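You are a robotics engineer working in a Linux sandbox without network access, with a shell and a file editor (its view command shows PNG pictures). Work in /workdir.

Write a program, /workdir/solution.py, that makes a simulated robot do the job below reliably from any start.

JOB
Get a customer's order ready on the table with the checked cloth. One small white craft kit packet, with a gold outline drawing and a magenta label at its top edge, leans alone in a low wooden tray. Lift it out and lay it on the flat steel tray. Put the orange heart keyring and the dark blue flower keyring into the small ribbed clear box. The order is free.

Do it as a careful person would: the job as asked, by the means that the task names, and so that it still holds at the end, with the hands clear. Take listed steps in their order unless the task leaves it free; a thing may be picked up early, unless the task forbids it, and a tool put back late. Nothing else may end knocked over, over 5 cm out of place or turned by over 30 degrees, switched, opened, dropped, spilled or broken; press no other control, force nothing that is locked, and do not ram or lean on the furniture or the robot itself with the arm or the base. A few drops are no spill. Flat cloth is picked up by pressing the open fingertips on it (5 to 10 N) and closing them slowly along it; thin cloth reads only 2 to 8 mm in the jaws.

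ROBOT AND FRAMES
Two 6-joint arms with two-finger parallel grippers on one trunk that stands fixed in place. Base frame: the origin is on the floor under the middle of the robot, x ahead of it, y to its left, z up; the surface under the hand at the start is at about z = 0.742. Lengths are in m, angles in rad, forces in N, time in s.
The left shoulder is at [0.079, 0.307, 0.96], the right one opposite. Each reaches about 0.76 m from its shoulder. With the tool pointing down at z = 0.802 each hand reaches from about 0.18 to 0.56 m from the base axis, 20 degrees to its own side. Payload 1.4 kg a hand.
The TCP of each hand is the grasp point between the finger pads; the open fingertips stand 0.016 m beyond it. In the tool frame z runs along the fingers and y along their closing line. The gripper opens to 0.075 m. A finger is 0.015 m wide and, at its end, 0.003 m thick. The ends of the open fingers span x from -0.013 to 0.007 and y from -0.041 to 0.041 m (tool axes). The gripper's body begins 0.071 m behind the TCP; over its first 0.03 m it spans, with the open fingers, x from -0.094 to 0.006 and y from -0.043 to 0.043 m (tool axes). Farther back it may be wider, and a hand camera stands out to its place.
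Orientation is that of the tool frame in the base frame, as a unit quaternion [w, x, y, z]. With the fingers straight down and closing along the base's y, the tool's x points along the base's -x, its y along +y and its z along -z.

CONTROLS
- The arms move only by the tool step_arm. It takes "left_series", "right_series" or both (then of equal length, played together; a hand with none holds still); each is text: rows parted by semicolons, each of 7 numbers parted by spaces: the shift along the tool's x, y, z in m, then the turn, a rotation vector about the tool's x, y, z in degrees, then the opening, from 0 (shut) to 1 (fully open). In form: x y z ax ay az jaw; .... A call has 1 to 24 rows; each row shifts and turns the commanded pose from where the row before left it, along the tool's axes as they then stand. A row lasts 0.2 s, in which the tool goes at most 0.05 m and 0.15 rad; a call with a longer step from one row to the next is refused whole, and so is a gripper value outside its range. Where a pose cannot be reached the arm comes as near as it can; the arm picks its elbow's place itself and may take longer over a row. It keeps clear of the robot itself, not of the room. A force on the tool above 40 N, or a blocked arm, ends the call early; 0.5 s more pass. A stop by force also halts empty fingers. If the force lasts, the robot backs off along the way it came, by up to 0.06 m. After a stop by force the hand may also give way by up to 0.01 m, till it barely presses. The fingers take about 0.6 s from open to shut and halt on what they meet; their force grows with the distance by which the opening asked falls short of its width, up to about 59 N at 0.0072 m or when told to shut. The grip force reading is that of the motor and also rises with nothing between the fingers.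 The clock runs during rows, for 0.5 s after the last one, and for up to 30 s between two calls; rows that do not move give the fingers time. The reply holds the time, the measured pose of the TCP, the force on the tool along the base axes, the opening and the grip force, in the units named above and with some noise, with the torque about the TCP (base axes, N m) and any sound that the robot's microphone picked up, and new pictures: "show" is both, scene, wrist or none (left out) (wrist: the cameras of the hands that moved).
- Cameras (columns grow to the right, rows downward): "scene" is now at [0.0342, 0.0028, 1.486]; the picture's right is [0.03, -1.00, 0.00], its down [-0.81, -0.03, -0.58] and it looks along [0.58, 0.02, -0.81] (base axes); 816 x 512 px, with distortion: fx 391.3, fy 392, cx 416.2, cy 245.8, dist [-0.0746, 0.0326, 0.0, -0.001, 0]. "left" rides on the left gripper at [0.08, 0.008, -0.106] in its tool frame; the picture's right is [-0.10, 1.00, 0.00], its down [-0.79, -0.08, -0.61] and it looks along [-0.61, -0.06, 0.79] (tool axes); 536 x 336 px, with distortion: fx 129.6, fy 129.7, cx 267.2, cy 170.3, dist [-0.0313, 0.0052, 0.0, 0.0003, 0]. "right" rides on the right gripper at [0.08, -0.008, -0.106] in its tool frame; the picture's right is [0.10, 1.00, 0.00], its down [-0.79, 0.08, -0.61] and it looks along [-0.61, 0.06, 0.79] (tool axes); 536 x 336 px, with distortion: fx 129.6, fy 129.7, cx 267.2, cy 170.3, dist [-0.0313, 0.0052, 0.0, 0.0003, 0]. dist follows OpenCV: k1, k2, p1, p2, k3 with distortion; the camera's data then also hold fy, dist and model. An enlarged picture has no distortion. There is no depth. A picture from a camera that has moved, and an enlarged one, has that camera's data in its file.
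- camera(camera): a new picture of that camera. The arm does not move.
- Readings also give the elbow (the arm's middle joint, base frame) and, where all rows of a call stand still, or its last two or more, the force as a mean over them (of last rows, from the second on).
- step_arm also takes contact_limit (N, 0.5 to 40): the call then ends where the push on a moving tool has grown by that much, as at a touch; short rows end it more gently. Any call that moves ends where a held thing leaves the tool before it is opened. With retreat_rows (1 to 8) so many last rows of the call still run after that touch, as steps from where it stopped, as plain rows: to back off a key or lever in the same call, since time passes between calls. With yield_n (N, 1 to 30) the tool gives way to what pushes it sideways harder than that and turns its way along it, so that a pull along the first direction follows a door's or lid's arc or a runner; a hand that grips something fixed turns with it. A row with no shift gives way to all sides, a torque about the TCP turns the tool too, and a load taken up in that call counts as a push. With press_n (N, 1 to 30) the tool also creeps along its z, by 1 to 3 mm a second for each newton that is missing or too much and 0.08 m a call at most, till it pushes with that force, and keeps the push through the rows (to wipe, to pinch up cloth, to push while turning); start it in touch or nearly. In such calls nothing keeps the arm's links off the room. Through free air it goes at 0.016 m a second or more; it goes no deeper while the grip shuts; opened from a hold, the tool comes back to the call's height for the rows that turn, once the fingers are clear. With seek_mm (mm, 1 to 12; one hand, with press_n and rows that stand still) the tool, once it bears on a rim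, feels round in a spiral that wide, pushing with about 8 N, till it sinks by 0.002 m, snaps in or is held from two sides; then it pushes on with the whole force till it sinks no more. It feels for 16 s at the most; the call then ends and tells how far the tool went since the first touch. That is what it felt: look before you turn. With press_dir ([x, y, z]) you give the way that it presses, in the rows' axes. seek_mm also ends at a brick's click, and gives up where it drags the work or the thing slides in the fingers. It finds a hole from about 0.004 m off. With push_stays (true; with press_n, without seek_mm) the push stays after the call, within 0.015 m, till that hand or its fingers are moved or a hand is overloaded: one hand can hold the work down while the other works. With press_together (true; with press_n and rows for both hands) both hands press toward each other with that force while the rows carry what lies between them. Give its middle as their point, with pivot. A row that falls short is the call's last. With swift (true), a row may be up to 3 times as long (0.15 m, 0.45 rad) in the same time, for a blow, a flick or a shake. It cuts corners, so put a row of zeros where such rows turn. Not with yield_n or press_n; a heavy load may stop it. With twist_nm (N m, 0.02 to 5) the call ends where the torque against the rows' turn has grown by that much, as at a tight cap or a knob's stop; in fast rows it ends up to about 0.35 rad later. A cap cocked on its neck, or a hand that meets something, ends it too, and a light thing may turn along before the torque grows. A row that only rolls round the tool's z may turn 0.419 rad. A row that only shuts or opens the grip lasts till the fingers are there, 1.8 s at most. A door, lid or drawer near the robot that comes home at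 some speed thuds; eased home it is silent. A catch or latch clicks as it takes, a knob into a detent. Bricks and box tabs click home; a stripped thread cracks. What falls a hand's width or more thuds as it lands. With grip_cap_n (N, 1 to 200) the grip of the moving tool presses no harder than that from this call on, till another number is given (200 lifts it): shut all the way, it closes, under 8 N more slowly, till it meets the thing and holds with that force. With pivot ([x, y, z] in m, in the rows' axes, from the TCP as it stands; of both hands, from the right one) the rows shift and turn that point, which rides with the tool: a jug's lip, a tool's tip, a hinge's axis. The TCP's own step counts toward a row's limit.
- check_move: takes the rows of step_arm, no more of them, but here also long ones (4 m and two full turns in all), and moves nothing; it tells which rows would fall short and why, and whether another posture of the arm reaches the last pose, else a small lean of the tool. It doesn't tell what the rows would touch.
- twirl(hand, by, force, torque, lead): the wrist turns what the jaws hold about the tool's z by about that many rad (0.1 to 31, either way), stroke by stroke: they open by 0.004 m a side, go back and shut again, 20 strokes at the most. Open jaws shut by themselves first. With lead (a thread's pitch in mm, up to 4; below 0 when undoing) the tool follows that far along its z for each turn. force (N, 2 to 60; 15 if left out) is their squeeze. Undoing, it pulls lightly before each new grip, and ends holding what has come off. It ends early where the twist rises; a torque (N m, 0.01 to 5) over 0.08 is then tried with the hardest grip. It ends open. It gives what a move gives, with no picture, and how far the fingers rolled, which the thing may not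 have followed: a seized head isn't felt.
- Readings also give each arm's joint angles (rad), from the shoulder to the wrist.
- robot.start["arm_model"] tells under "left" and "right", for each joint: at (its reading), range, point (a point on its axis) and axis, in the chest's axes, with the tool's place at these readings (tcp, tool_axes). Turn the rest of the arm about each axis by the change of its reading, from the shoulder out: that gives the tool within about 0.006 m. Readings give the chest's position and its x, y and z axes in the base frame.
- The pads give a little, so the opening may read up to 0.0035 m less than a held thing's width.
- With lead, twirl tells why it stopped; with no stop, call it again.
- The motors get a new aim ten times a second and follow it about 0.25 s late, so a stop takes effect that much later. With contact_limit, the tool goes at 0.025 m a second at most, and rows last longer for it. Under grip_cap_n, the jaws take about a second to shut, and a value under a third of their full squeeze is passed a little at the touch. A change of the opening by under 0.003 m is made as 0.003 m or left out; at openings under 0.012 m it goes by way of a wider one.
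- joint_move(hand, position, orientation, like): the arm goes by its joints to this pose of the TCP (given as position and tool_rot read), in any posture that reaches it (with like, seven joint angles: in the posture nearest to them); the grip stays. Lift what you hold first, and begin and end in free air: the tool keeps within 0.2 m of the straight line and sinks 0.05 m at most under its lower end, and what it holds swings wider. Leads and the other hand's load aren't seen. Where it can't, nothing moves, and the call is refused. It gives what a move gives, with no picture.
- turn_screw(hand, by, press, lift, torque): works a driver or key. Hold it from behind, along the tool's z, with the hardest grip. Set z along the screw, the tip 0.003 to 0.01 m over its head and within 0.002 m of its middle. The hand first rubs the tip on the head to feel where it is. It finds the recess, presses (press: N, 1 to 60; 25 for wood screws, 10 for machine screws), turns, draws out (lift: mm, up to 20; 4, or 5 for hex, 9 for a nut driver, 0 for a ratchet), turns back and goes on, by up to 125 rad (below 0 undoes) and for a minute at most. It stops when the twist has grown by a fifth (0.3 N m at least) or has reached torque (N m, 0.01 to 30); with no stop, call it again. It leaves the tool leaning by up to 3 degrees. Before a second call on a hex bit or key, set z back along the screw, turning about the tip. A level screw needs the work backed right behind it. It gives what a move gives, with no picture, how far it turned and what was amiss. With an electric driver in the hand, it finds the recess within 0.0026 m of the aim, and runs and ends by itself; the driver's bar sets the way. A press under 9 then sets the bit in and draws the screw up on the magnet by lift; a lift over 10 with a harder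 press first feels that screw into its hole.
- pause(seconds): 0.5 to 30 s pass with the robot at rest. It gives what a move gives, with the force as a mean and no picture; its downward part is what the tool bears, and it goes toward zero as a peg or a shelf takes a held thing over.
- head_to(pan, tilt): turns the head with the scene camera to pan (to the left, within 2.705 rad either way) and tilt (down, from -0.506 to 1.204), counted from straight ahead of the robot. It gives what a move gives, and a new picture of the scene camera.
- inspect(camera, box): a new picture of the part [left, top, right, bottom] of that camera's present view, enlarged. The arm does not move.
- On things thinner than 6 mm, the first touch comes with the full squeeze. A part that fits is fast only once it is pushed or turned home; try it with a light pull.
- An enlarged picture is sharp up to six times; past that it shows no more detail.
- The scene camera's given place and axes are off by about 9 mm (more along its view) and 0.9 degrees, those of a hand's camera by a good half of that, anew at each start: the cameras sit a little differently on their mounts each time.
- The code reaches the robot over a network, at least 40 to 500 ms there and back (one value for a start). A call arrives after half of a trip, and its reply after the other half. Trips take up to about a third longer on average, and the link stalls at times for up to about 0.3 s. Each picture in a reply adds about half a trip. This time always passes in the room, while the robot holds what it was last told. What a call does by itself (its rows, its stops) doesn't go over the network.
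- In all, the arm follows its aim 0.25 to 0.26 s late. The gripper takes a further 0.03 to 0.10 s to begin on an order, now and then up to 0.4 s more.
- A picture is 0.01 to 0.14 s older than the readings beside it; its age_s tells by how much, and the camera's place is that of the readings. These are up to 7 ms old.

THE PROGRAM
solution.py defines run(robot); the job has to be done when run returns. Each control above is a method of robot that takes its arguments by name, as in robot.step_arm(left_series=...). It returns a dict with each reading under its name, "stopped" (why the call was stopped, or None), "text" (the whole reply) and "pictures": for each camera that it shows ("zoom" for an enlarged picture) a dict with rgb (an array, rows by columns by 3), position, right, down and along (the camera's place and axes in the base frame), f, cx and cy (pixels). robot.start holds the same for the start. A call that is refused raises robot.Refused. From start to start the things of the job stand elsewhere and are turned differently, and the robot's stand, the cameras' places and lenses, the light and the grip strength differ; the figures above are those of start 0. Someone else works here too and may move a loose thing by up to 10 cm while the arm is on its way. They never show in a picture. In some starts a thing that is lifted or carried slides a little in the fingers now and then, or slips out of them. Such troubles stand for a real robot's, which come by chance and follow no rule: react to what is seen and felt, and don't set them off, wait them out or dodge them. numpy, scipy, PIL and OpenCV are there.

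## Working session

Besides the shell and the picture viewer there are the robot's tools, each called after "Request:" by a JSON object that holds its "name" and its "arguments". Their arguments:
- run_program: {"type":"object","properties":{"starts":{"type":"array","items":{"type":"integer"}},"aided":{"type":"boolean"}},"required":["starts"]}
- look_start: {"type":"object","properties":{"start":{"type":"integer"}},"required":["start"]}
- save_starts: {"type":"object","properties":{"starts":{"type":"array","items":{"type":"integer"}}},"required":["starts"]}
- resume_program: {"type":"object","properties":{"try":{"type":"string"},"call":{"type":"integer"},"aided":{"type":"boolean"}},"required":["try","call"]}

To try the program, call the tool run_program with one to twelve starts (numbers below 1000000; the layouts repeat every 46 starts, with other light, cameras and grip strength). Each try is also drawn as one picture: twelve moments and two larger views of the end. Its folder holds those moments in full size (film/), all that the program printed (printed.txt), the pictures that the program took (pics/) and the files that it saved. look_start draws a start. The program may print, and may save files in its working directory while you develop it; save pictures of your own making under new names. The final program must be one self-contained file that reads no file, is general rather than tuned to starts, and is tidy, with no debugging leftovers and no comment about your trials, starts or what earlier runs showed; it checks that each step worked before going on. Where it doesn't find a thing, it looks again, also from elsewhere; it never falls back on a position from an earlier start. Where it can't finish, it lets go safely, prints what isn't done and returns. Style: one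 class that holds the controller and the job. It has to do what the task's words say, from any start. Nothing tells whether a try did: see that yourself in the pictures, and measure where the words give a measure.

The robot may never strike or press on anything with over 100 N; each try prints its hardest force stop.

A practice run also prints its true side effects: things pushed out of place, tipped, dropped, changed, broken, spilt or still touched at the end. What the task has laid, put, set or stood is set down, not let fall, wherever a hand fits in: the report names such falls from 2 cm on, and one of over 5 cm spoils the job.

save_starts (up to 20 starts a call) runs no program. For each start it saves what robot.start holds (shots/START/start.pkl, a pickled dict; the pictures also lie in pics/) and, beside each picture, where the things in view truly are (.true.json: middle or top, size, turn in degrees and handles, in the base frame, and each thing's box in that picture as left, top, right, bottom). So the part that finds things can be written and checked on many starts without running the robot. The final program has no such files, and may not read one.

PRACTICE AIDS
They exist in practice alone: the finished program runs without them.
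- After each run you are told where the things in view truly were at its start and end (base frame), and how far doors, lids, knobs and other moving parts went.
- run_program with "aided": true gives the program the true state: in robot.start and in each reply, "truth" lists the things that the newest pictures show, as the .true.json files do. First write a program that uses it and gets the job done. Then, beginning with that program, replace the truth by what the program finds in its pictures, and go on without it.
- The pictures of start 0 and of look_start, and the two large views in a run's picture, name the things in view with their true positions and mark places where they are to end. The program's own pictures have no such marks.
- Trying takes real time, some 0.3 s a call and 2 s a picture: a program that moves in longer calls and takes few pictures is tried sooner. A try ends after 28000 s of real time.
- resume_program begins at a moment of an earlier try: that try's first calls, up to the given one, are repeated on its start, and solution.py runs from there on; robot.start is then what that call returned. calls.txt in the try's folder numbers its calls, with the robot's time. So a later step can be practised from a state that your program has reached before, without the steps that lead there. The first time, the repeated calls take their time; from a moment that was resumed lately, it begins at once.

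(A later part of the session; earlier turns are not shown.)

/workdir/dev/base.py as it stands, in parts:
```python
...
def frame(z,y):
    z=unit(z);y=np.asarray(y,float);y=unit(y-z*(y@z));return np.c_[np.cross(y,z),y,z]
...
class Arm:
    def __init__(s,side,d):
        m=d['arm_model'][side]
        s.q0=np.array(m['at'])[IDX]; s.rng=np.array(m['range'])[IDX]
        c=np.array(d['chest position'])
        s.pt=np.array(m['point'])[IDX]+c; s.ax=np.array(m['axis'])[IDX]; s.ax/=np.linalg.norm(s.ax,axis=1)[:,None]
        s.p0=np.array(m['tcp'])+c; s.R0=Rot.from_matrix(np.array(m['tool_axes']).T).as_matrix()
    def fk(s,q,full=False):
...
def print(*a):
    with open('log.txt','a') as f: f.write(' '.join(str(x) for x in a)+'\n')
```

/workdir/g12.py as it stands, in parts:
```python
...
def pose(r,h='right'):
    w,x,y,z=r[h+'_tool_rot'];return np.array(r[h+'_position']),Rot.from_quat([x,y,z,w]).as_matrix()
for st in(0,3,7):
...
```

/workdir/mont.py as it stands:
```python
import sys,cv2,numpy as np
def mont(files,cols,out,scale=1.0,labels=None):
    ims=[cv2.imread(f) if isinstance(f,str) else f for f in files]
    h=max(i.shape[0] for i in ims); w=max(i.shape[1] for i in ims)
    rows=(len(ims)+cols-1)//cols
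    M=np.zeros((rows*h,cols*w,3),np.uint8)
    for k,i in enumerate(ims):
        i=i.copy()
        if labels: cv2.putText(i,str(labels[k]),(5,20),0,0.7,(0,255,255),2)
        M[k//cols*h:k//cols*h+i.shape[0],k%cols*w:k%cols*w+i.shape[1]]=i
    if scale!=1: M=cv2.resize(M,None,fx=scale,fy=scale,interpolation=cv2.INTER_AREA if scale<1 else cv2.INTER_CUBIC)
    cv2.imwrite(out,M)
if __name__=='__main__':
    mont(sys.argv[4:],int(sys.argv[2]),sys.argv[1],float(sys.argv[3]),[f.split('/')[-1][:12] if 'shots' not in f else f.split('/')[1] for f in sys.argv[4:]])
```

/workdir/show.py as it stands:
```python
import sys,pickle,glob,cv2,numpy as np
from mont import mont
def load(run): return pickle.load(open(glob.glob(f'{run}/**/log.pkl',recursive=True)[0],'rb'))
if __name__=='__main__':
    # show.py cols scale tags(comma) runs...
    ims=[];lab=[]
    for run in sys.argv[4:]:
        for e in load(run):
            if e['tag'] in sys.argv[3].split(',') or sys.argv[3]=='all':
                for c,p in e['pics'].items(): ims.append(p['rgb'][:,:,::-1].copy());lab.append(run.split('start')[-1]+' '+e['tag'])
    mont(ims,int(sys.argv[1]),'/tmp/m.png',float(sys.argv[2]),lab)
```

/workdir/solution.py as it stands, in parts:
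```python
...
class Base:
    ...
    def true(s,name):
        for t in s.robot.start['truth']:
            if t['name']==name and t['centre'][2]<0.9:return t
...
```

View /tmp/m.png

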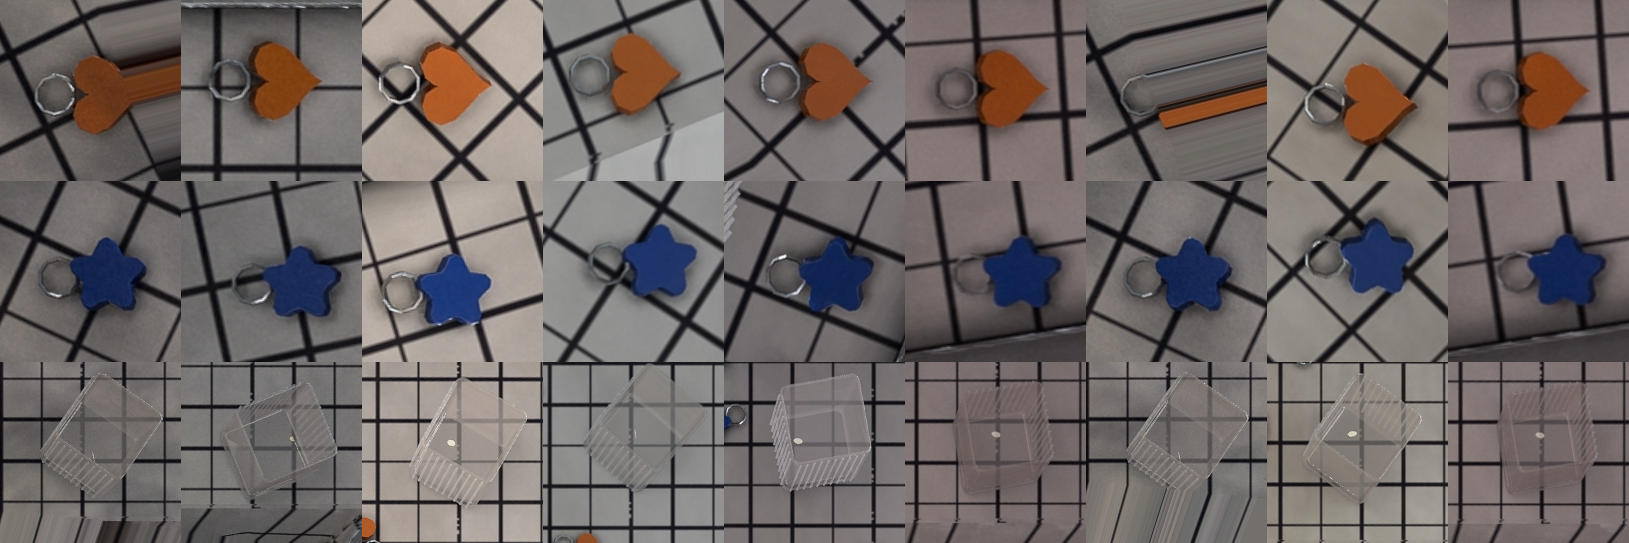

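```bash
cd /workdir; mkdir -p src; cat > src/a_geom.py <<'E'
"""Gets an order ready: the leaning packet onto the steel tray, two keyrings into the clear box.

The checked cloth is the measuring grid: its lines give the true pose of every camera, and with
that the true pose of the right hand. Things are found in the pictures before every step.
"""
from collections import namedtuple

import cv2
import numpy as np
from scipy import ndimage
from scipy.optimize import least_squares
from scipy.spatial.transform import Rotation

TABLE = 0.742                      # height of the cloth
CHECK = 0.0456                     # spacing of its lines
TRAY = (0.150, 0.100, 0.018)       # half length, half width, height
BOX = (0.0425, 0.0425, 0.050)
PACKET = (0.100, 0.1275, 0.007)    # half width, half length, thickness
TIP = 0.016                        # fingertips beyond the TCP
SPAN = 0.075                       # widest opening
JOINTS = [0, 1, 3, 4, 5, 6]        # the joints that move
UP = np.array([0.0, 0.0, 1.0])

Pose = namedtuple("Pose", "p R")
View = namedtuple("View", "rgb p R K dist")
Arm = namedtuple("Arm", "at limits points axes tool")


# ---------------------------------------------------------------- geometry

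def rot(vector):
    return Rotation.from_rotvec(vector).as_matrix()


def rotvec(matrix):
    return Rotation.from_matrix(matrix).as_rotvec()


def spin(angle):
    return rot(angle * UP)


def norm(vector):
    return float(np.linalg.norm(vector))


def wrap(value, period):
    return (value + period / 2) % period - period / 2


def chain(a, b):
    """Pose b, given in the frame of a, in the frame that a is given in."""
    return Pose(a.p + a.R @ b.p, a.R @ b.R)


def inverse(a):
    return Pose(-a.R.T @ a.p, a.R.T)


def shifted(pose, shift):
    return Pose(pose.p + shift, pose.R)


def blend(a, b, part):
    return Pose(a.p + part * (b.p - a.p), a.R @ rot(part * rotvec(a.R.T @ b.R)))


def pointing_down(yaw, lean):
    """Tool axes with the fingers down and their tips leaning out towards the heading yaw."""
    return spin(yaw) @ rot([0, -lean, 0]) @ np.diag([-1.0, 1.0, -1.0])


def grid_search(score, start, spans, steps):
    """The best of score(rows of parameters) on a grid about start, and its score."""
    axes = [s + np.arange(-round(w / d), round(w / d) + 1) * d for s, w, d in zip(start, spans, steps)]
    grid = np.stack(np.meshgrid(*axes, indexing="ij"), -1).reshape(-1, len(axes))
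    values = np.concatenate([score(part) for part in np.array_split(grid, 1 + len(grid) // 200)])
    return grid[values >= values.max() - 1e-9].mean(0), values.max()


# ---------------------------------------------------------------- kinematics

def arm_of(start, hand):
    model, chest = start["arm_model"][hand], np.array(start["chest position"])
    axes = np.array(model["axis"])[JOINTS]
    tool = Pose(chest + model["tcp"], Rotation.from_matrix(np.array(model["tool_axes"]).T).as_matrix())
    return Arm(np.array(model["at"])[JOINTS], np.array(model["range"])[JOINTS],
               chest + np.array(model["point"])[JOINTS], axes / np.linalg.norm(axes, axis=1)[:, None], tool)


def forward(arm, q):
    """The tool's pose at the joint angles q, and the Jacobian there."""
    R, t, points, axes = np.eye(3), np.zeros(3), [], []
    for point, axis, turn in zip(arm.points, arm.axes, rot(arm.axes * (q - arm.at)[:, None])):
        points.append(R @ point + t)
        axes.append(R @ axis)
        t, R = t + R @ (point - turn @ point), R @ turn
    pose = chain(Pose(t, R), arm.tool)
    return pose, np.r_[np.cross(axes, pose.p - np.array(points)).T, np.array(axes).T]


def solve(arm, goal, q):
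    """Joint angles near q that reach the goal, their limits aside; None if it is too far."""
    weight = np.array([1, 1, 1, 0.2, 0.2, 0.2])
    for _ in range(40):
        pose, jacobian = forward(arm, q)
        error = weight * np.r_[goal.p - pose.p, rotvec(goal.R @ pose.R.T)]
        if norm(error) < 2e-5:
            return q
        J = weight[:, None] * jacobian
        step = J.T @ np.linalg.solve(J @ J.T + 1e-5 * np.eye(6), error)
        q = q + step * min(1, 0.4 / np.abs(step).max())
    return None


def leeway(arm, q):
    """The least angle left to a joint's limit or to a nearly straight elbow."""
    if q is None:
        return -np.inf
    return min((q - arm.limits[:, 0]).min(), (arm.limits[:, 1] - q).min(), q[2] - 0.55)


# ---------------------------------------------------------------- cameras

def view_of(picture):
    R = Rotation.from_matrix(np.c_[picture["right"], picture["down"], picture["along"]]).as_matrix()
    K = np.array([[picture["f"], 0, picture["cx"]], [0, picture.get("fy", picture["f"]), picture["cy"]], [0, 0, 1.0]])
    return View(picture["rgb"], np.array(picture["position"], float), R, K,
                np.array(picture.get("dist", np.zeros(5)), float))


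def carried(view, motion):
    """The view with its camera moved by a rigid motion of the base frame."""
    return view._replace(**chain(motion, view)._asdict())


def project(view, points):
    local = (np.asarray(points, float) - view.p) @ view.R
    depth = np.maximum(local[..., 2], 1e-4)
    x, y = local[..., 0] / depth, local[..., 1] / depth
    k1, k2, p1, p2, _ = view.dist
    r2 = np.minimum(x * x + y * y, 9)
    gain = 1 + k1 * r2 + k2 * r2 * r2
    u = x * gain + 2 * p1 * x * y + p2 * (r2 + 2 * x * x)
    v = y * gain + 2 * p2 * x * y + p1 * (r2 + 2 * y * y)
    return np.stack([u * view.K[0, 0] + view.K[0, 2], v * view.K[1, 1] + view.K[1, 2]], -1)


def rays(view, pixels):
    flat = cv2.undistortPoints(np.asarray(pixels, float).reshape(-1, 1, 2), view.K, view.dist)[:, 0]
    return np.c_[flat, np.ones(len(flat))] @ view.R.T


def at_height(origin, directions, z):
    return origin + directions * (z - origin[2]) / np.minimum(directions[..., 2:], -1e-6)


def sample(view, points):
    """The colours at a 2-D array of points in space, and which of them are in the picture."""
    pixels = np.clip(project(view, points), -1e4, 1e4).astype(np.float32)
    inside = ((pixels > 1) & (pixels < np.array(view.rgb.shape[1::-1]) - 2)).all(-1)
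    colours = cv2.remap(view.rgb.astype(np.float32), pixels, None, cv2.INTER_LINEAR, borderMode=cv2.BORDER_REPLICATE)
    return colours, inside


def patch(centre, half, z, step=0.001):
    """A level square of points, rows along x and columns along y."""
    ticks = np.arange(-half, half + step / 2, step)
    x, y = np.meshgrid(centre[0] + ticks, centre[1] + ticks, indexing="ij")
    return np.stack([x, y, np.full(x.shape, z)], -1)


def hue_mask(rgb, low, high, saturation):
    hsv = cv2.cvtColor(np.asarray(rgb, np.float32) / 255, cv2.COLOR_RGB2HSV)
    return (hsv[..., 0] > low) & (hsv[..., 0] < high) & (hsv[..., 1] > saturation) & (hsv[..., 2] > 0.07)


# ---------------------------------------------------------------- the cloth as a measuring grid

def cloth_strokes(view, centre, half):
    """Short straight pieces of the cloth's lines: the axis each keeps constant, and its two ends."""
    points = patch(centre, half, TABLE)
    colours, usable = sample(view, points)
    soft = cv2.GaussianBlur(colours, (0, 0), 4)
    usable &= np.ptp(soft, axis=2) < 0.3 * (soft.max(2) + 5)
    usable = ndimage.minimum_filter(usable, 9)
    families, ends = [], []
    for axis in (0, 1):
        grey, where, ok = (np.moveaxis(a, axis, 0) for a in (colours.mean(2), points, usable))
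        fine, wide = ndimage.gaussian_filter(grey, (1.0, 2.0)), ndimage.gaussian_filter(grey, (1.8, 2.0))
        dim, bright = np.sort([np.roll(fine, 7, 0), np.roll(fine, -7, 0)], axis=0)
        line = ok & (wide < np.roll(wide, 1, 0)) & (wide <= np.roll(wide, -1, 0))
        line &= (fine < 0.8 * dim) & (dim > 0.7 * bright) & (dim > 18)
        line[:8] = line[-8:] = False
        i, j = np.nonzero(line)
        labels = cv2.connectedComponents(line.astype(np.uint8))[1][i, j]
        before, here, after = wide[i - 1, j], wide[i, j], wide[i + 1, j]
        found = where[i, j]
        found[:, axis] += 0.0005 * (before - after) / (before - 2 * here + after + 1e-9)
        for label in np.nonzero(np.bincount(labels) >= 18)[0]:
            run = found[labels == label]
            run = run[np.argsort(run[:, 1 - axis])][2:-2]
            for piece in np.array_split(run, max(1, len(run) // 30)):
                along = piece[:, 1 - axis] - piece[:, 1 - axis].mean()
                fit = np.polyfit(along, piece[:, axis], 1)
                if abs(fit[0]) < 0.4 and np.std(piece[:, axis] - np.polyval(fit, along)) < 0.0006:
                    piece[:, axis] = np.polyval(fit, along)
                    families.append(axis)
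                    ends.append(piece[[0, -1]])
    return np.array(families, int), np.array(ends).reshape(-1, 2, 3)


def squared_up(families, directions):
    """The turn of the camera that sets the strokes along the base's axes, and which strokes agree."""
    units = directions / np.linalg.norm(directions, axis=2, keepdims=True)
    normals = np.cross(units[:, 0], units[:, 1])
    length = np.linalg.norm(normals, axis=1)
    weight, turn = np.sqrt(length / np.median(length)), np.zeros(3)

    def slant(x):
        return (normals @ rot(x).T)[np.arange(len(families)), 1 - families] / length

    for scale in (0.06, 0.02, 0.008):
        turn = least_squares(lambda x: np.r_[weight * slant(x), 0.02 * x], turn, loss="cauchy", f_scale=scale).x
    return rot(turn), np.abs(slant(turn)) < 0.03


def register(view, centre, half, phase=None, pivot=None):
    """The view with its camera where the cloth shows it to be, and the phase of the cloth's lines.

    A wrongly turned camera is taken to have turned about the pivot. None if too little cloth shows.
    """
    for _ in range(2):
        families, ends = cloth_strokes(view, centre, half)
        if np.bincount(families, minlength=2).min() < 6:
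            return None
        turn, agree = squared_up(families, ends - view.p)
        families, ends = families[agree], ends[agree]
        if np.bincount(families, minlength=2).min() < 6:
            return None
        directions, index = (ends - view.p) @ turn.T, np.arange(len(families))
        p = view.p.copy() if pivot is None else pivot + turn @ (view.p - pivot)
        weight = 1 / np.maximum((directions ** 2).sum(2) / (p[2] - TABLE), 0.15)
        weight /= weight.max()

        def across(origin, towards):
            return at_height(origin, towards, TABLE)[index, :, families]

        heights = p[2] + np.arange(-0.03, 0.0301, 0.0005)
        waves = np.array([(weight * np.exp(2j * np.pi * across(np.r_[p[:2], z], directions) / CHECK)).sum(1)
                          for z in heights]) @ np.eye(2)[families]
        best = np.abs(waves).sum(1).argmax()
        seen = np.angle(waves[best]) * CHECK / (2 * np.pi)
        phase = seen if phase is None else phase
        p = np.r_[p[:2] - wrap(seen - phase, CHECK), heights[best]]

        def misses(x):
            off = across(p + x[3:], directions @ rot(x[:3]).T) - phase[families][:, None]
            return (1000 * weight * wrap(off, CHECK)).ravel()

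        fit = least_squares(misses, np.zeros(6), loss="cauchy", f_scale=0.4, x_scale=[1, 1, 1, 0.2, 0.2, 0.2])
        view, pivot = view._replace(p=p + fit.x[3:], R=rot(fit.x[:3]) @ turn @ view.R), None
    return (view, phase) if np.mean(np.abs(fit.fun / weight.ravel()) < 1.5) > 0.8 else None

E
cat > src/b_find.py <<'E'

# ---------------------------------------------------------------- the tray and the box

def line_depths(view, phase, centre, half):
    """Points on the cloth's lines and how bright each is beside its borders: 0 black, 1 not there."""
    points, ratios = [], []
    for axis in (0, 1):
        lines = np.arange(np.ceil((centre[axis] - half - phase[axis]) / CHECK),
                          (centre[axis] + half - phase[axis]) / CHECK) * CHECK + phase[axis]
        along = centre[1 - axis] + np.arange(-half, half, 0.0015)
        along = along[np.abs(wrap(along - phase[1 - axis], CHECK)) > 0.003]
        spots = np.full((len(lines) * len(along), 1, 3), TABLE)
        spots[:, 0, axis], spots[:, 0, 1 - axis] = np.repeat(lines, len(along)), np.tile(along, len(lines))
        across = np.array([-6, -5, -1, -0.5, 0, 0.5, 1, 5, 6])[:, None] * np.eye(3)[axis] / 1000
        colours, inside = sample(view, spots + across)
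        grey = colours.mean(2)
        border = np.minimum(grey[:, :2].mean(1), grey[:, -2:].mean(1))
        points.append(spots[inside.all(1), 0])
        ratios.append(((grey[:, 2:-2].min(1) + 1) / (border + 1))[inside.all(1)])
    return np.concatenate(points), np.concatenate(ratios)


def outside(places, size, camera, points):
    """How far the sight lines to points on the table pass outside a block at each (x, y, yaw)."""
    half_ray = (camera - points)[:, :2] * size[2] / (camera[2] - TABLE) / 2
    cos, sin = np.cos(places[:, 2:]), np.sin(places[:, 2:])
    dx, dy = points[:, 0] + half_ray[:, 0] - places[:, :1], points[:, 1] + half_ray[:, 1] - places[:, 1:2]
    x, y = cos * dx + sin * dy, cos * dy - sin * dx
    rx, ry = cos * half_ray[:, 0] + sin * half_ray[:, 1], cos * half_ray[:, 1] - sin * half_ray[:, 0]
    sideways = (np.abs(x * ry - y * rx) - size[0] * np.abs(ry) - size[1] * np.abs(rx)) / (np.hypot(rx, ry) + 1e-9)
    return np.maximum(np.maximum(np.abs(x) - size[0] - np.abs(rx), np.abs(y) - size[1] - np.abs(ry)), sideways)


def block_score(size, camera, points, within, around, band):
    """Scores places of a block by the marks of the points that it hides and of those next to it."""
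    def score(places):
        gap = outside(places, size, camera, points)
        hidden = np.clip(0.5 - gap / 0.002, 0, 1)
        return hidden @ within + ((1 - hidden) * np.clip(1 - gap / band, 0, 1)) @ around
    return score


def find_tray(view, phase, centre, reach):
    """The steel tray as (x, y, yaw): the block of its size at which the cloth's lines end."""
    points, ratios = line_depths(view, phase, centre, reach + 0.2)
    clear = 1.0 * (ratios < 0.5)
    spots, ones = points[ratios < 0.5], np.ones(int(clear.sum()))
    rough = block_score(TRAY, view.p, spots[::3], -ones[::3], ones[::3], 0.025)
    place, _ = grid_search(rough, [*centre[:2], 0], [reach, reach, 0.5], [0.008, 0.008, 0.1])
    fine = block_score(TRAY, view.p, spots, -ones, ones, 0.010)
    place, _ = grid_search(fine, place, [0.012, 0.012, 0.08], [0.002, 0.002, 0.01])
    gap = outside(place[None], TRAY, view.p, points)[0]
    bordered, crossed = clear[(gap > 0) & (gap < 0.012)], clear[gap < -0.012]
    return place if len(bordered) > 40 and bordered.mean() > 0.3 and crossed.mean() < 0.05 else None


def find_box(view, phase, centre, reach):
    """The clear box as (x, y, yaw): the block of its size through which the cloth's lines look pale."""
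    points, ratios = line_depths(view, phase, centre, reach + 0.16)
    clear, pale = ratios < 0.5, (ratios >= 0.5) & (ratios < 0.93)
    within, around = np.select([clear, pale], [-2.0, 1.0], 0.2), 1.0 * clear
    rough = block_score(BOX, view.p, points[::4], within[::4], around[::4], 0.02)
    place, _ = grid_search(rough, [*centre[:2], 0], [reach, reach, 0.6], [0.008, 0.008, 0.3])
    fine = block_score(BOX, view.p, points, within, around, 0.008)
    place, _ = grid_search(fine, place, [0.009, 0.009, 0.78], [0.003, 0.003, 0.098])
    place, _ = grid_search(fine, place, [0.004, 0.004, 0.1], [0.001, 0.001, 0.02])
    gap = outside(place[None], BOX, view.p, points)[0]
    hidden, beside = gap < -0.002, (gap > 0.002) & (gap < 0.015)
    if hidden.sum() < 60 or beside.sum() < 30:
        return None
    return place if clear[hidden].mean() < 0.1 and pale[hidden].mean() > 0.3 and clear[beside].mean() > 0.4 else None


# ---------------------------------------------------------------- the keyrings

Charm = namedtuple("Charm", "name hue saturation outline symmetry ring grips")
RING = 0.0105   # radius of a key ring
ROUND = np.linspace(0, 2 * np.pi, 120, endpoint=False)


def centred(outline):
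    moments = cv2.moments(outline.astype(np.float32))
    return outline - np.array([moments["m10"], moments["m01"]]) / moments["m00"]


# Outlines lie about their centroids, with the ring on the x axis. Grips are the directions in
# which the jaws can close on two opposite sides, clear of the ring.
HEART = Charm("orange heart keyring", (8, 34), 0.6,
              centred(0.001375 * np.c_[13 * np.cos(ROUND) - 5 * np.cos(2 * ROUND) - 2 * np.cos(3 * ROUND)
                                       - np.cos(4 * ROUND), 16 * np.sin(ROUND) ** 3]),
              1, 0.0275, np.radians([90, 48, 132]))
FLOWER = Charm("dark blue flower keyring", (205, 245), 0.45,
               (0.0172 + 0.0032 * np.cos(5 * (ROUND - np.pi / 2)))[:, None] * np.c_[np.cos(ROUND), np.sin(ROUND)],
               5, 0.027, np.radians([90, 54, 126]))


def ring_contrast(view, charm, middle, yaw):
    """How plainly a wire ring shows where it would lie at this yaw."""
    angles = yaw + np.linspace(-2.1, 2.1, 40)[:, None]
    radii = RING + np.arange(-7, 8) * 0.0005
    circle = np.stack([radii * np.cos(angles), radii * np.sin(angles), 0 * radii * angles], -1)
    best = 0
    for nudge in np.arange(-3, 4) * 0.0008:
        centre = np.r_[middle, TABLE + 0.003] + spin(yaw) @ [charm.ring, nudge, 0]
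        grey = sample(view, centre + circle)[0].mean(2)
        bends = np.abs(grey[:, 4:-4] - (grey[:, :-8] + grey[:, 8:]) / 2).max(1) / (grey.mean(1) + 10)
        best = max(best, np.percentile(bends, 35))
    return best


def charm_blobs(view, charm, centre, half, step):
    """Points of a level patch, and the masks of the areas in it that have the keyring's colour."""
    points = patch(centre, half, TABLE + 0.004, step)
    colours, inside = sample(view, points)
    labels, count = ndimage.label(ndimage.binary_opening(hue_mask(colours, *charm.hue, charm.saturation) & inside))
    return points, [labels == k for k in 1 + np.argsort(-np.bincount(labels.ravel())[1:])[:6]] if count else []


def find_charm(view, charm, centre, half):
    """A keyring that lies flat, as (x, y, yaw of its ring); None unless all of its outline shows."""
    area = cv2.contourArea(charm.outline.astype(np.float32))
    points, blobs = charm_blobs(view, charm, centre, half, 0.001)
    best, place = 0.72, None
    for blob in blobs:
        if not 0.75 * area < blob.sum() * 1e-6 < 1.7 * area:
            continue
        pixel = np.array(ndimage.center_of_mass(blob))
        for yaw in np.arange(0, 2 * np.pi / charm.symmetry, 0.04):
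            shape = np.zeros(blob.shape, np.uint8)
            corners = (pixel + 1040 * charm.outline @ spin(yaw)[:2, :2].T)[:, ::-1]
            cv2.fillPoly(shape, [np.round(16 * corners).astype(np.int32)], 1, shift=4)
            overlap = np.count_nonzero(shape & blob) / np.count_nonzero(shape | blob)
            if overlap > best:
                best, place = overlap, np.r_[points[blob].mean(0)[:2], yaw]
    if place is not None:
        yaws = place[2] + np.arange(charm.symmetry) * 2 * np.pi / charm.symmetry
        place[2] = max(yaws, key=lambda yaw: ring_contrast(view, charm, place[:2], yaw))
    return place


# ---------------------------------------------------------------- the packet
# Its frame lies in the middle of its face: x across it, y down from the top edge, z out of the face.

LABEL = np.array([[0.0335, -0.1275, 0], [0.1186, -0.1275, 0], [0.1186, -0.072, 0], [0.0335, -0.072, 0]])
BORDER = np.array([[-0.0667, -0.0717, 0], [0.0667, -0.0717, 0], [0.0667, 0.0879, 0], [-0.0667, 0.0879, 0]])


def side_points(corners, count):
    """Points along the sides of a quadrangle, and the outward direction at each."""
    sides = np.roll(corners, -1, 0) - corners
    points = corners[:, None] + np.linspace(0.06, 0.94, count)[:, None] * sides[:, None]
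    outward = np.cross(sides, UP) / np.linalg.norm(sides, axis=1)[:, None]
    return points.reshape(-1, 3), np.repeat(outward, count, 0)


def track_packet(view, pose):
    """Draws a guess of the packet's pose onto its label and gold border; also the share of each found."""
    (label, label_out), (border, border_out) = side_points(LABEL, 12), side_points(BORDER, 28)
    points, outward = np.r_[label, border], np.r_[label_out, border_out]
    on_label = np.arange(len(points)) < len(label)
    for width in (0.012, 0.006, 0.003, 0.002):
        offsets = np.arange(-width - 0.002, width + 0.0021, 0.00025)
        local = points[:, None] + offsets[:, None] * outward[:, None]
        colours, inside = sample(view, pose.p + local @ pose.R.T)
        red, green, blue = np.moveaxis(ndimage.gaussian_filter1d(colours, 1.5, axis=1), 2, 0)
        total = red + green + blue + 20
        magenta, gold = (np.minimum(red, blue) - green) / total, (green - blue) / total
        edge = np.minimum(magenta[:, :-16], 0.06) * 2 - np.abs(magenta[:, 8:-8] - (magenta[:, :-16] + magenta[:, 16:]) / 2)
        edge = np.where(magenta[:, 4:-12] - magenta[:, 12:-4] > 0.04, magenta[:, 6:-10] - magenta[:, 10:-6], 0) + 0 * edge
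        ridge = gold[:, 8:-8] - np.maximum(gold[:, :-16], gold[:, 16:])
        strength = np.where(on_label[:, None], edge, ridge) * inside.all(1)[:, None]
        found = strength.max(1) > 0.012
        if found.sum() < 20:
            return pose, 0.0, 0.0
        hits = pose.p + local[np.arange(len(points)), 8 + strength.argmax(1)] @ pose.R.T
        sight = (hits - view.p)[found]

        def misses(x):
            R, p = rot(x[:3]) @ pose.R, pose.p + x[3:]
            origin, direction = (view.p - p) @ R, sight @ R
            on_face = origin - direction * origin[2] / direction[:, 2:]
            return np.r_[1000 * ((on_face - points[found]) * outward[found]).sum(1), 3 * x[:3], 20 * x[3:]]

        fit = least_squares(misses, np.zeros(6), loss="cauchy", f_scale=150 * width, x_scale=[1, 1, 1, 0.1, 0.1, 0.1])
        pose = Pose(pose.p + fit.x[3:], rot(fit.x[:3]) @ pose.R)
    found[found] = np.abs(fit.fun[:-6]) < 0.8
    return pose, found[on_label].mean(), found[~on_label].mean()


def label_outlines(view):
    """Convex outlines of the largest magenta areas in the picture."""
    mask = hue_mask(cv2.GaussianBlur(view.rgb, (0, 0), 1), 295, 343, 0.42).astype(np.uint8)
    contours = cv2.findContours(mask, cv2.RETR_EXTERNAL, cv2.CHAIN_APPROX_NONE)[0]
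    hulls = sorted((cv2.convexHull(c) for c in contours), key=cv2.contourArea, reverse=True)
    return [hull for hull in hulls[:6] if cv2.contourArea(hull) > 60]


def find_packet(view, guesses=()):
    """The packet's pose, from the guesses and from every way that a magenta area can be its label."""
    guesses = list(guesses)
    for hull in label_outlines(view)[:3]:
        corners = cv2.approxPolyDP(hull, 0.03 * cv2.arcLength(hull, True), True)[::-1, 0].astype(float)
        for turn in range(4 if len(corners) == 4 else 0):
            _, turns, shifts, errors = cv2.solvePnPGeneric(LABEL, np.roll(corners, turn, 0), view.K, view.dist,
                                                           flags=cv2.SOLVEPNP_IPPE)
            guesses += [chain(view, Pose(t.ravel(), rot(r.ravel()))) for r, t in zip(turns, shifts)]
    facing = [g for g in guesses if g.R[:, 2] @ (view.p - g.p) > 0 and TABLE - 0.1 < g.p[2] < TABLE + 0.4]
    fits = [fit for fit in (track_packet(view, g) for g in facing) if fit[1] > 0.25 and fit[2] > 0.3]
    return track_packet(view, max(fits, key=lambda fit: fit[1] + 2 * fit[2])[0])[0] if fits else None

E
python3 - <<'E'
s=open('/workdir/src/b_find.py').read()
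a=s.index("        edge = np.minimum(magenta[:, :-16]");b=s.index("        ridge = gold")
s=s[:a]+"        edge = np.where(magenta[:, 4:-12] - magenta[:, 12:-4] > 0.04, magenta[:, 6:-10] - magenta[:, 10:-6], 0)\n"+s[b:]
open('/workdir/src/b_find.py','w').write(s)
E
cat > lib.py <<'E'
exec(open('/workdir/src/a_geom.py').read());exec(open('/workdir/src/b_find.py').read())
import time,pickle
from show import load
from mont import mont
np.set_printoptions(precision=1,suppress=True,linewidth=220)
def truths(es): return {t['name']:t for e in es for t in (e['truth'] or []) if t['centre'][2]<.9 or 'bird' in t['name']}
def motion(a,b): return chain(Pose(b.p,b.R),inverse(a))
E
cat > t1.py <<'E'
from lib import *
for r in('004_start0','004_start1','004_start2','004_start13','004_start22','004_start7','006_start0','006_start3','006_start7'):
    L=load('runs/'+r);tr=truths(L[:4]);T=np.array(tr['bun tray']['centre'])
    v0=view_of(L[1]['pics']['zoom']);v,ph=register(v0,T+[.05,-.2,0],.22);M=motion(v0,v)
    full=carried(view_of(L[0]['pics']['scene']),M)
    o=r[4:].ljust(8)
    def d(pl,nm,per,off=0,yo=0):
        if pl is None:return ' none'
        t=tr[nm];y=np.radians(t['yaw']);c=np.array(t['centre'][:2])-off*np.array([-np.sin(y),np.cos(y)])
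        return ' %s'%np.r_[1e3*(pl[:2]-c),np.degrees(wrap(pl[2]-y-yo,per))]
    t0=time.time()
    o+=' H'+d(find_charm(v,HEART,[.47,-.15],.24),'heart keyring',2*np.pi,.009,np.pi/2)
    o+=' F'+d(find_charm(v,FLOWER,[.47,-.15],.24),'flower keyring',2*np.pi,.0115,np.pi/2);t1=time.time()
    o+=' B'+d(find_box(v,ph,[.47,-.22],.2),'ribbed clear box',np.pi/2);t2=time.time()
    o+=' T'+d(find_tray(full,ph,[.5,.03],.14),'bun tray',np.pi);t3=time.time()
    vp=carried(view_of([e for e in L if e['tag'] in('trays','packet')][0]['pics']['zoom']),M)
    P=find_packet(vp)
    o+=' P '+('none' if P is None else str(np.r_[1e3*(P.p+P.R@[.009,0,-.0035]-tr['bird small batik kit']['centre']),np.degrees(rotvec(P.R))])+str(np.round(track_packet(vp,P)[1:],2).tolist()))
    print(o,np.diff([t0,t1,t2,t3,time.time()]))
E
python3 t1.py
```

```text
start0   H [ 5.7 -0.  -1.7] F [ 2.5  2.6 34.6] B [4.  3.  0.6] T none P [  8.4  -0.8  -8.5 -37.1  -0.5  -0.2][0.96, 0.89] [0.1 0.9 0.5 0.2]
start1   H [-3.1  4.8 -3.5] F [ -1.7   7.  109.2] B [-2.   9.   1.9] T none P [  2.6   3.3  -7.4 -37.2  -0.6  -0.3][0.92, 0.78] [0.1 1.1 0.4 0.2]
start2   H [-9.2 -6.2 -2.7] F [-12.   -8.6  36. ] B [-9.  -6.  -1.1] T [ -8. -10.   0.] P [ -5.   -7.8  -7.2 -37.1  -0.5  -0.3][0.92, 0.93] [0.1 1.  0.5 0.2]
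start13  H [12.   1.3  5.3] F [  7.2  -0.2 178.8] B [10.   1.  -0.1] T none P [ 14.1  -2.8  -6.2 -37.3  -0.5  -0.3][0.94, 0.79] [0.1 1.1 0.2 0.2]
start22  H [ 3.9  3.1 -0.8] F [  4.8   1.1 -37. ] B [ 4.   1.  -1.1] T none P [  7.9  -0.1  -8.  -37.1  -0.5  -0.3][0.9, 0.91] [0.1 0.5 0.5 0.2]
start7   H [-2.1  0.8 -1.8] F [ -0.5   2.1 108.5] B [ 1.   0.  -6.7] T [ 44. -90.   0.] P none [0.1 1.2 0.1 0.2]
start0   H none F [ 2.6  3.  34.6] B [ 3.   4.  -0.5] T none P [ 121.4   36.1 -118.9  -30.2   -7.    -3.9][0.33, 0.33] [0.  1.  0.5 0.3]
start3   H [-2.8  6.4 -0.6] F [-3.3  3.6 36.8] B [-2.   6.   0.5] T none P none [0.1 0.8 0.3 0.2]
start7   H [-3.1 -0.4  0.5] F [ -1.5   1.1 106.2] B [-0.  -1.  -6.8] T none P none [0.1 1.2 0.1 0.2]
```

```bash
cd /workdir; sed -i 's/np.cos(5 \* (ROUND - np.pi \/ 2))/np.cos(5 * (ROUND + np.pi \/ 2))/' src/b_find.py
python3 -c "
import json;print([t for t in json.load(open('shots/0/pics/000_scene.true.json'))['things'] if t['centre'][2]<.9])"
cat > t2.py <<'E'
from lib import *
ims=[]
for r in('004_start0','004_start1','004_start2','004_start13','004_start22','004_start7','006_start0','006_start3'):
    L=load('runs/'+r);tr=truths(L[:4]);T=np.array(tr['bun tray']['centre'])
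    v0=view_of(L[1]['pics']['zoom']);v,ph=register(v0,T+[.05,-.2,0],.22)
    off=[]
    for nm,ch,o in(('heart keyring',HEART,.009),('flower keyring',FLOWER,.0115)):
        pl=find_charm(v,ch,[.47,-.15],.24)
        if pl is None:continue
        t=tr[nm];y=np.radians(t['yaw']);e=pl[:2]-(np.array(t['centre'][:2])-o*np.array([-np.sin(y),np.cos(y)]));off.append(e)
        print(r,nm,1e3*e,round(np.degrees(wrap(pl[2]-y-np.pi/2,2*np.pi)),1))
    v=v._replace(p=v.p-np.r_[np.mean(off,0),0]);M=motion(v0,v)
    vp=carried(view_of([e for e in L if e['tag'] in('trays','packet')][0]['pics']['zoom']),M)
    R=rot([-np.radians(37.3),0,0]);p=np.array(tr['bird small batik kit']['centre'])+R@[-.009,0,.0035]
    u,w=np.meshgrid(np.arange(-.14,.14,.0005),np.arange(.15,-.15,-.0005))
    im,_=sample(vp,p+np.stack([u,w,0*u],-1)@R.T);im=im[:,:,::-1].astype(np.uint8).copy()
    for C in(LABEL,BORDER,np.array([[-.1,-.1275],[.1,-.1275],[.1,.1275],[-.1,.1275]])):
        for c in C:cv2.circle(im,(round((c[0]+.14)/.0005),round((.15-c[1])/.0005)),3,(0,255,0),-1)
    ims.append(im)
mont(ims,4,'/tmp/m.png',.75)
E
python3 t2.py
```

```text
[{'name': 'bird small batik kit', 'centre': [0.529, 0.217, 0.827], 'size': [0.218, 0.255, 0.007], 'yaw': 180.0, 'tilt': 37, 'foot_top_z': [0.748, 0.907], 'box': [273, 180, 371, 303]}, {'name': 'bun tray', 'centre': [0.5, 0.0, 0.751], 'size': [0.3, 0.2, 0.018], 'yaw': 180.0, 'tilt': 0, 'foot_top_z': [0.742, 0.76], 'box': [371, 221, 471, 341]}, {'name': 'heart keyring', 'centre': [0.361, -0.199, 0.745], 'size': [0.044, 0.065, 0.007], 'yaw': -116.0, 'tilt': 1, 'foot_top_z': [0.741, 0.749], 'box': [507, 325, 528, 351]}, {'name': 'ribbed clear box', 'centre': [0.405, -0.338, 0.767], 'size': [0.085, 0.085, 0.05], 'yaw': -125.0, 'tilt': 0, 'foot_top_z': [0.742, 0.792], 'box':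 [555, 285, 614, 345]}, {'name': 'flower keyring', 'centre': [0.538, -0.186, 0.745], 'size': [0.04, 0.063, 0.007], 'yaw': -65.0, 'tilt': 1, 'foot_top_z': [0.741, 0.749], 'box': [494, 255, 513, 277]}, {'name': 'wooden small kit tray', 'centre': [0.51, 0.22, 0.82], 'size': [0.28, 0.215, 0.156], 'yaw': 180.0, 'tilt': 0, 'foot_top_z': [0.742, 0.898], 'box': [254, 193, 379, 329]}]
004_start0 heart keyring [ 5.7 -0. ] -1.7
004_start0 flower keyring [2.5 2.6] -2.1
004_start1 heart keyring [-3.1  4.8] -3.5
004_start1 flower keyring [-1.7  7. ] -0.4
004_start2 heart keyring [-9.2 -6.2] -2.7
004_start2 flower keyring [-12.   -8.6] -0.7
004_start13 heart keyring [12.   1.3] 5.3
004_start13 flower keyring [ 7.2 -0.2] -0.6
004_start22 heart keyring [3.9 3.1] -0.8
004_start22 flower keyring [4.8 1.1] 0.6
004_start7 heart keyring [-2.1  0.8] -1.8
004_start7 flower keyring [-0.5  2.1] -1.1
006_start0 flower keyring [2.6 3. ] 0.2
006_start3 heart keyring [-2.8  6.4] -0.6
006_start3 flower keyring [-3.3  3.6] 0.2
```

View /tmp/m.png

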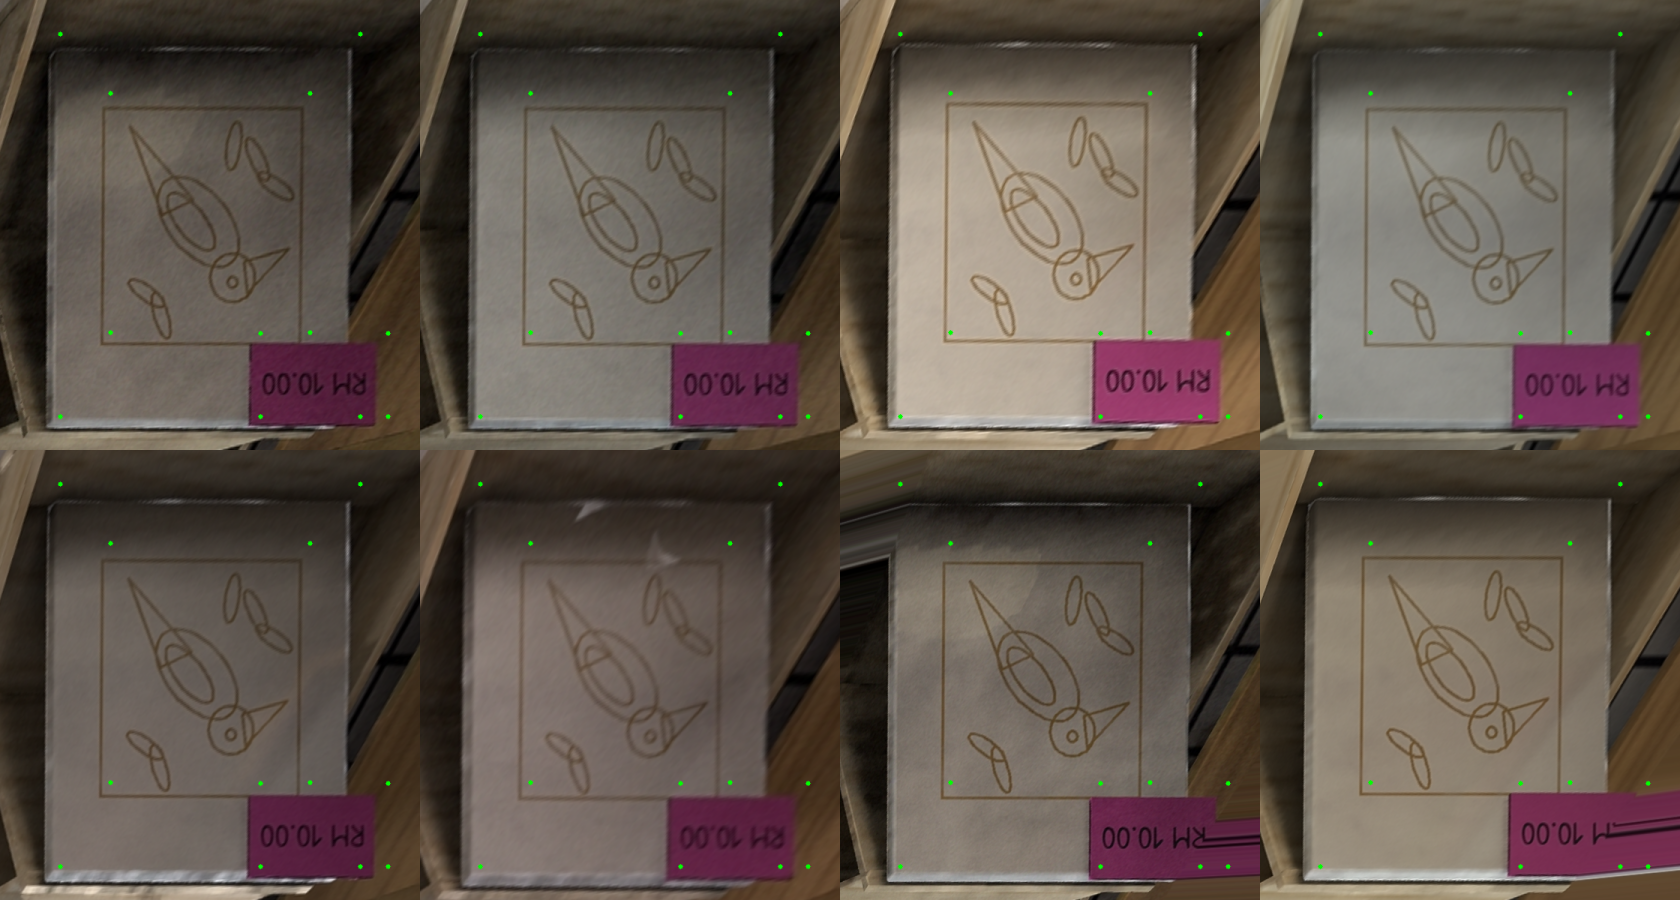

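```bash
cd /workdir; cat > t3.py <<'E'
from lib import *
np.set_printoptions(precision=2)
rows=[]
for i,r in enumerate(('004_start0','004_start1','004_start2','004_start13','004_start22','004_start7','006_start3')):
    L=load('runs/'+r);tr=truths(L[:4]);T=np.array(tr['bun tray']['centre'])
    v0=view_of(L[1]['pics']['zoom']);v,ph=register(v0,T+[.05,-.2,0],.22);print(r,'dz',1e3*(v.p-v0.p),1e3*wrap(ph-T[:2],CHECK))
    for k,(nm,ch) in enumerate((('heart keyring',HEART),('flower keyring',FLOWER),('ribbed clear box',None))):
        pl=find_charm(v,ch,[.47,-.15],.24) if ch else find_box(v,ph,[.47,-.22],.2)
        t=tr[nm];rows.append((i,k,pl[:2],np.array(t['centre'][:2]),np.radians(t['yaw']),ph-T[:2]))
def res(x):
    o=[]
    for i,k,m,c,y,ph in rows:
        o.append((m-(c-.4)*(1+x[0])-.4-x[5+2*i:7+2*i]-(spin(y)[:2,:2]@x[1+2*k:3+2*k] if k<2 else 0))*(1e3 if k<2 else 4e2))
    return np.ravel(o)
s=least_squares(res,np.zeros(19));print('scale %',100*s.x[0],'+-',100*np.sqrt(np.linalg.inv(s.jac.T@s.jac)[0,0])*s.fun.std(),1e3*s.x[1:5],s.fun.std())
print('true phase rel tray',[1e3*wrap(rows[3*i][5]-s.x[5+2*i:7+2*i],CHECK) for i in range(7)])
for st in(0,3,7):
    C=pickle.load(open(f'/tmp/cal{st}.pkl','rb'));D=pickle.load(open(f'shots/{st}/start.pkl','rb'));A=arm_of(D,'right')
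    def res(x):
        o=[]
        for c in C:
            cam=chain(inverse(Pose(c['p'],c['R'])),Pose(c['cp0'],c['cR0']))
            P=chain(forward(A,c['q']+x[:6])[0],Pose(cam.p+x[9:12],rot(x[6:9])@cam.R))
            o.append(np.r_[1e3*((c['cp']-[.4,-.2,TABLE])*(1-x[15])+[.4,-.2,TABLE]-P.p-x[12:15]),3*np.degrees(rotvec(c['cR']@P.R.T))])
        return np.r_[np.ravel(o),x[:6]/.05,x[6:9]/.01,x[9:12]/.005,x[12:15]/.01]
    s=least_squares(res,np.zeros(16),loss='cauchy');print(st,'scale%',100*s.x[15],'cam',1e3*s.x[9:12])
    L=load(f'runs/006_start{st}');e=[e for e in L if e['tag']=='tipz'][0];v=view_of(e['pics']['zoom']);g=cv2.GaussianBlur(v.rgb.astype(np.float32).mean(2),(0,0),1.5)
    w,x,y,z=e['r']['right_tool_rot'];tool=Pose(np.array(e['r']['right_position']),Rotation.from_quat([x,y,z,w]).as_matrix());v=carried(v,inverse(tool))
    m=g<cv2.threshold(g.astype(np.uint8),0,255,cv2.THRESH_OTSU)[0];lab,n=ndimage.label(m);px=[]
    for l in [l for l in np.unique(lab[-1]) if l]:
        i,j=np.nonzero(lab==l)
        if len(i)>1500:px.append([j[i<=i.min()+2].mean(),i.min()])
    px=np.array(sorted(px));P=np.array([[.0065,-.039,.0155],[.0065,.039,.0155]])
    if len(px)==2:print('  tips',1e3*least_squares(lambda x:(project(v._replace(p=v.p+x),P)-px).ravel(),np.zeros(3)).x)
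    else:print(px)
E
python3 t3.py
```

```text
004_start0 dz [0.86 0.94 0.3 ] [-12.99 -10.47]
004_start1 dz [ 3.72  3.44 -2.92] [-18.02  -6.04]
004_start2 dz [ 0.9  -0.81 -6.56] [ 20.33 -17.85]
004_start13 dz [1.62 1.43 2.33] [ -5.32 -11.67]
004_start22 dz [ 2.74  2.19 12.3 ] [-12.2  -10.05]
004_start7 dz [ 0.91  0.56 -7.61] [-17.01 -10.95]
006_start3 dz [  1.56   1.59 -15.07] [-19.1   -6.08]
scale % -1.0343296061466891 +- 0.10800944674098722 [  0.03  -8.14  -2.17 -10.41] 0.3494228149144795
true phase rel tray [array([-17.19,  -4.72]), array([-16.32,  -5.04]), array([-16.97,  -5.89]), array([-15.97,  -5.36]), array([-16.47,  -5.74]), array([-16.76,  -6.46]), array([-16.95,  -5.98])]
0 scale% -1.210784367816916 cam [8.3  1.66 0.48]
[[533.4 111. ]]
3 scale% -1.7676831995698083 cam [-3.81 -0.3   7.78]
  tips [-7.91 -0.92  6.91]
7 scale% -1.2687742187676887 cam [ 3.07  0.73 -7.69]
  tips [-0.6   0.66 -8.77]
```

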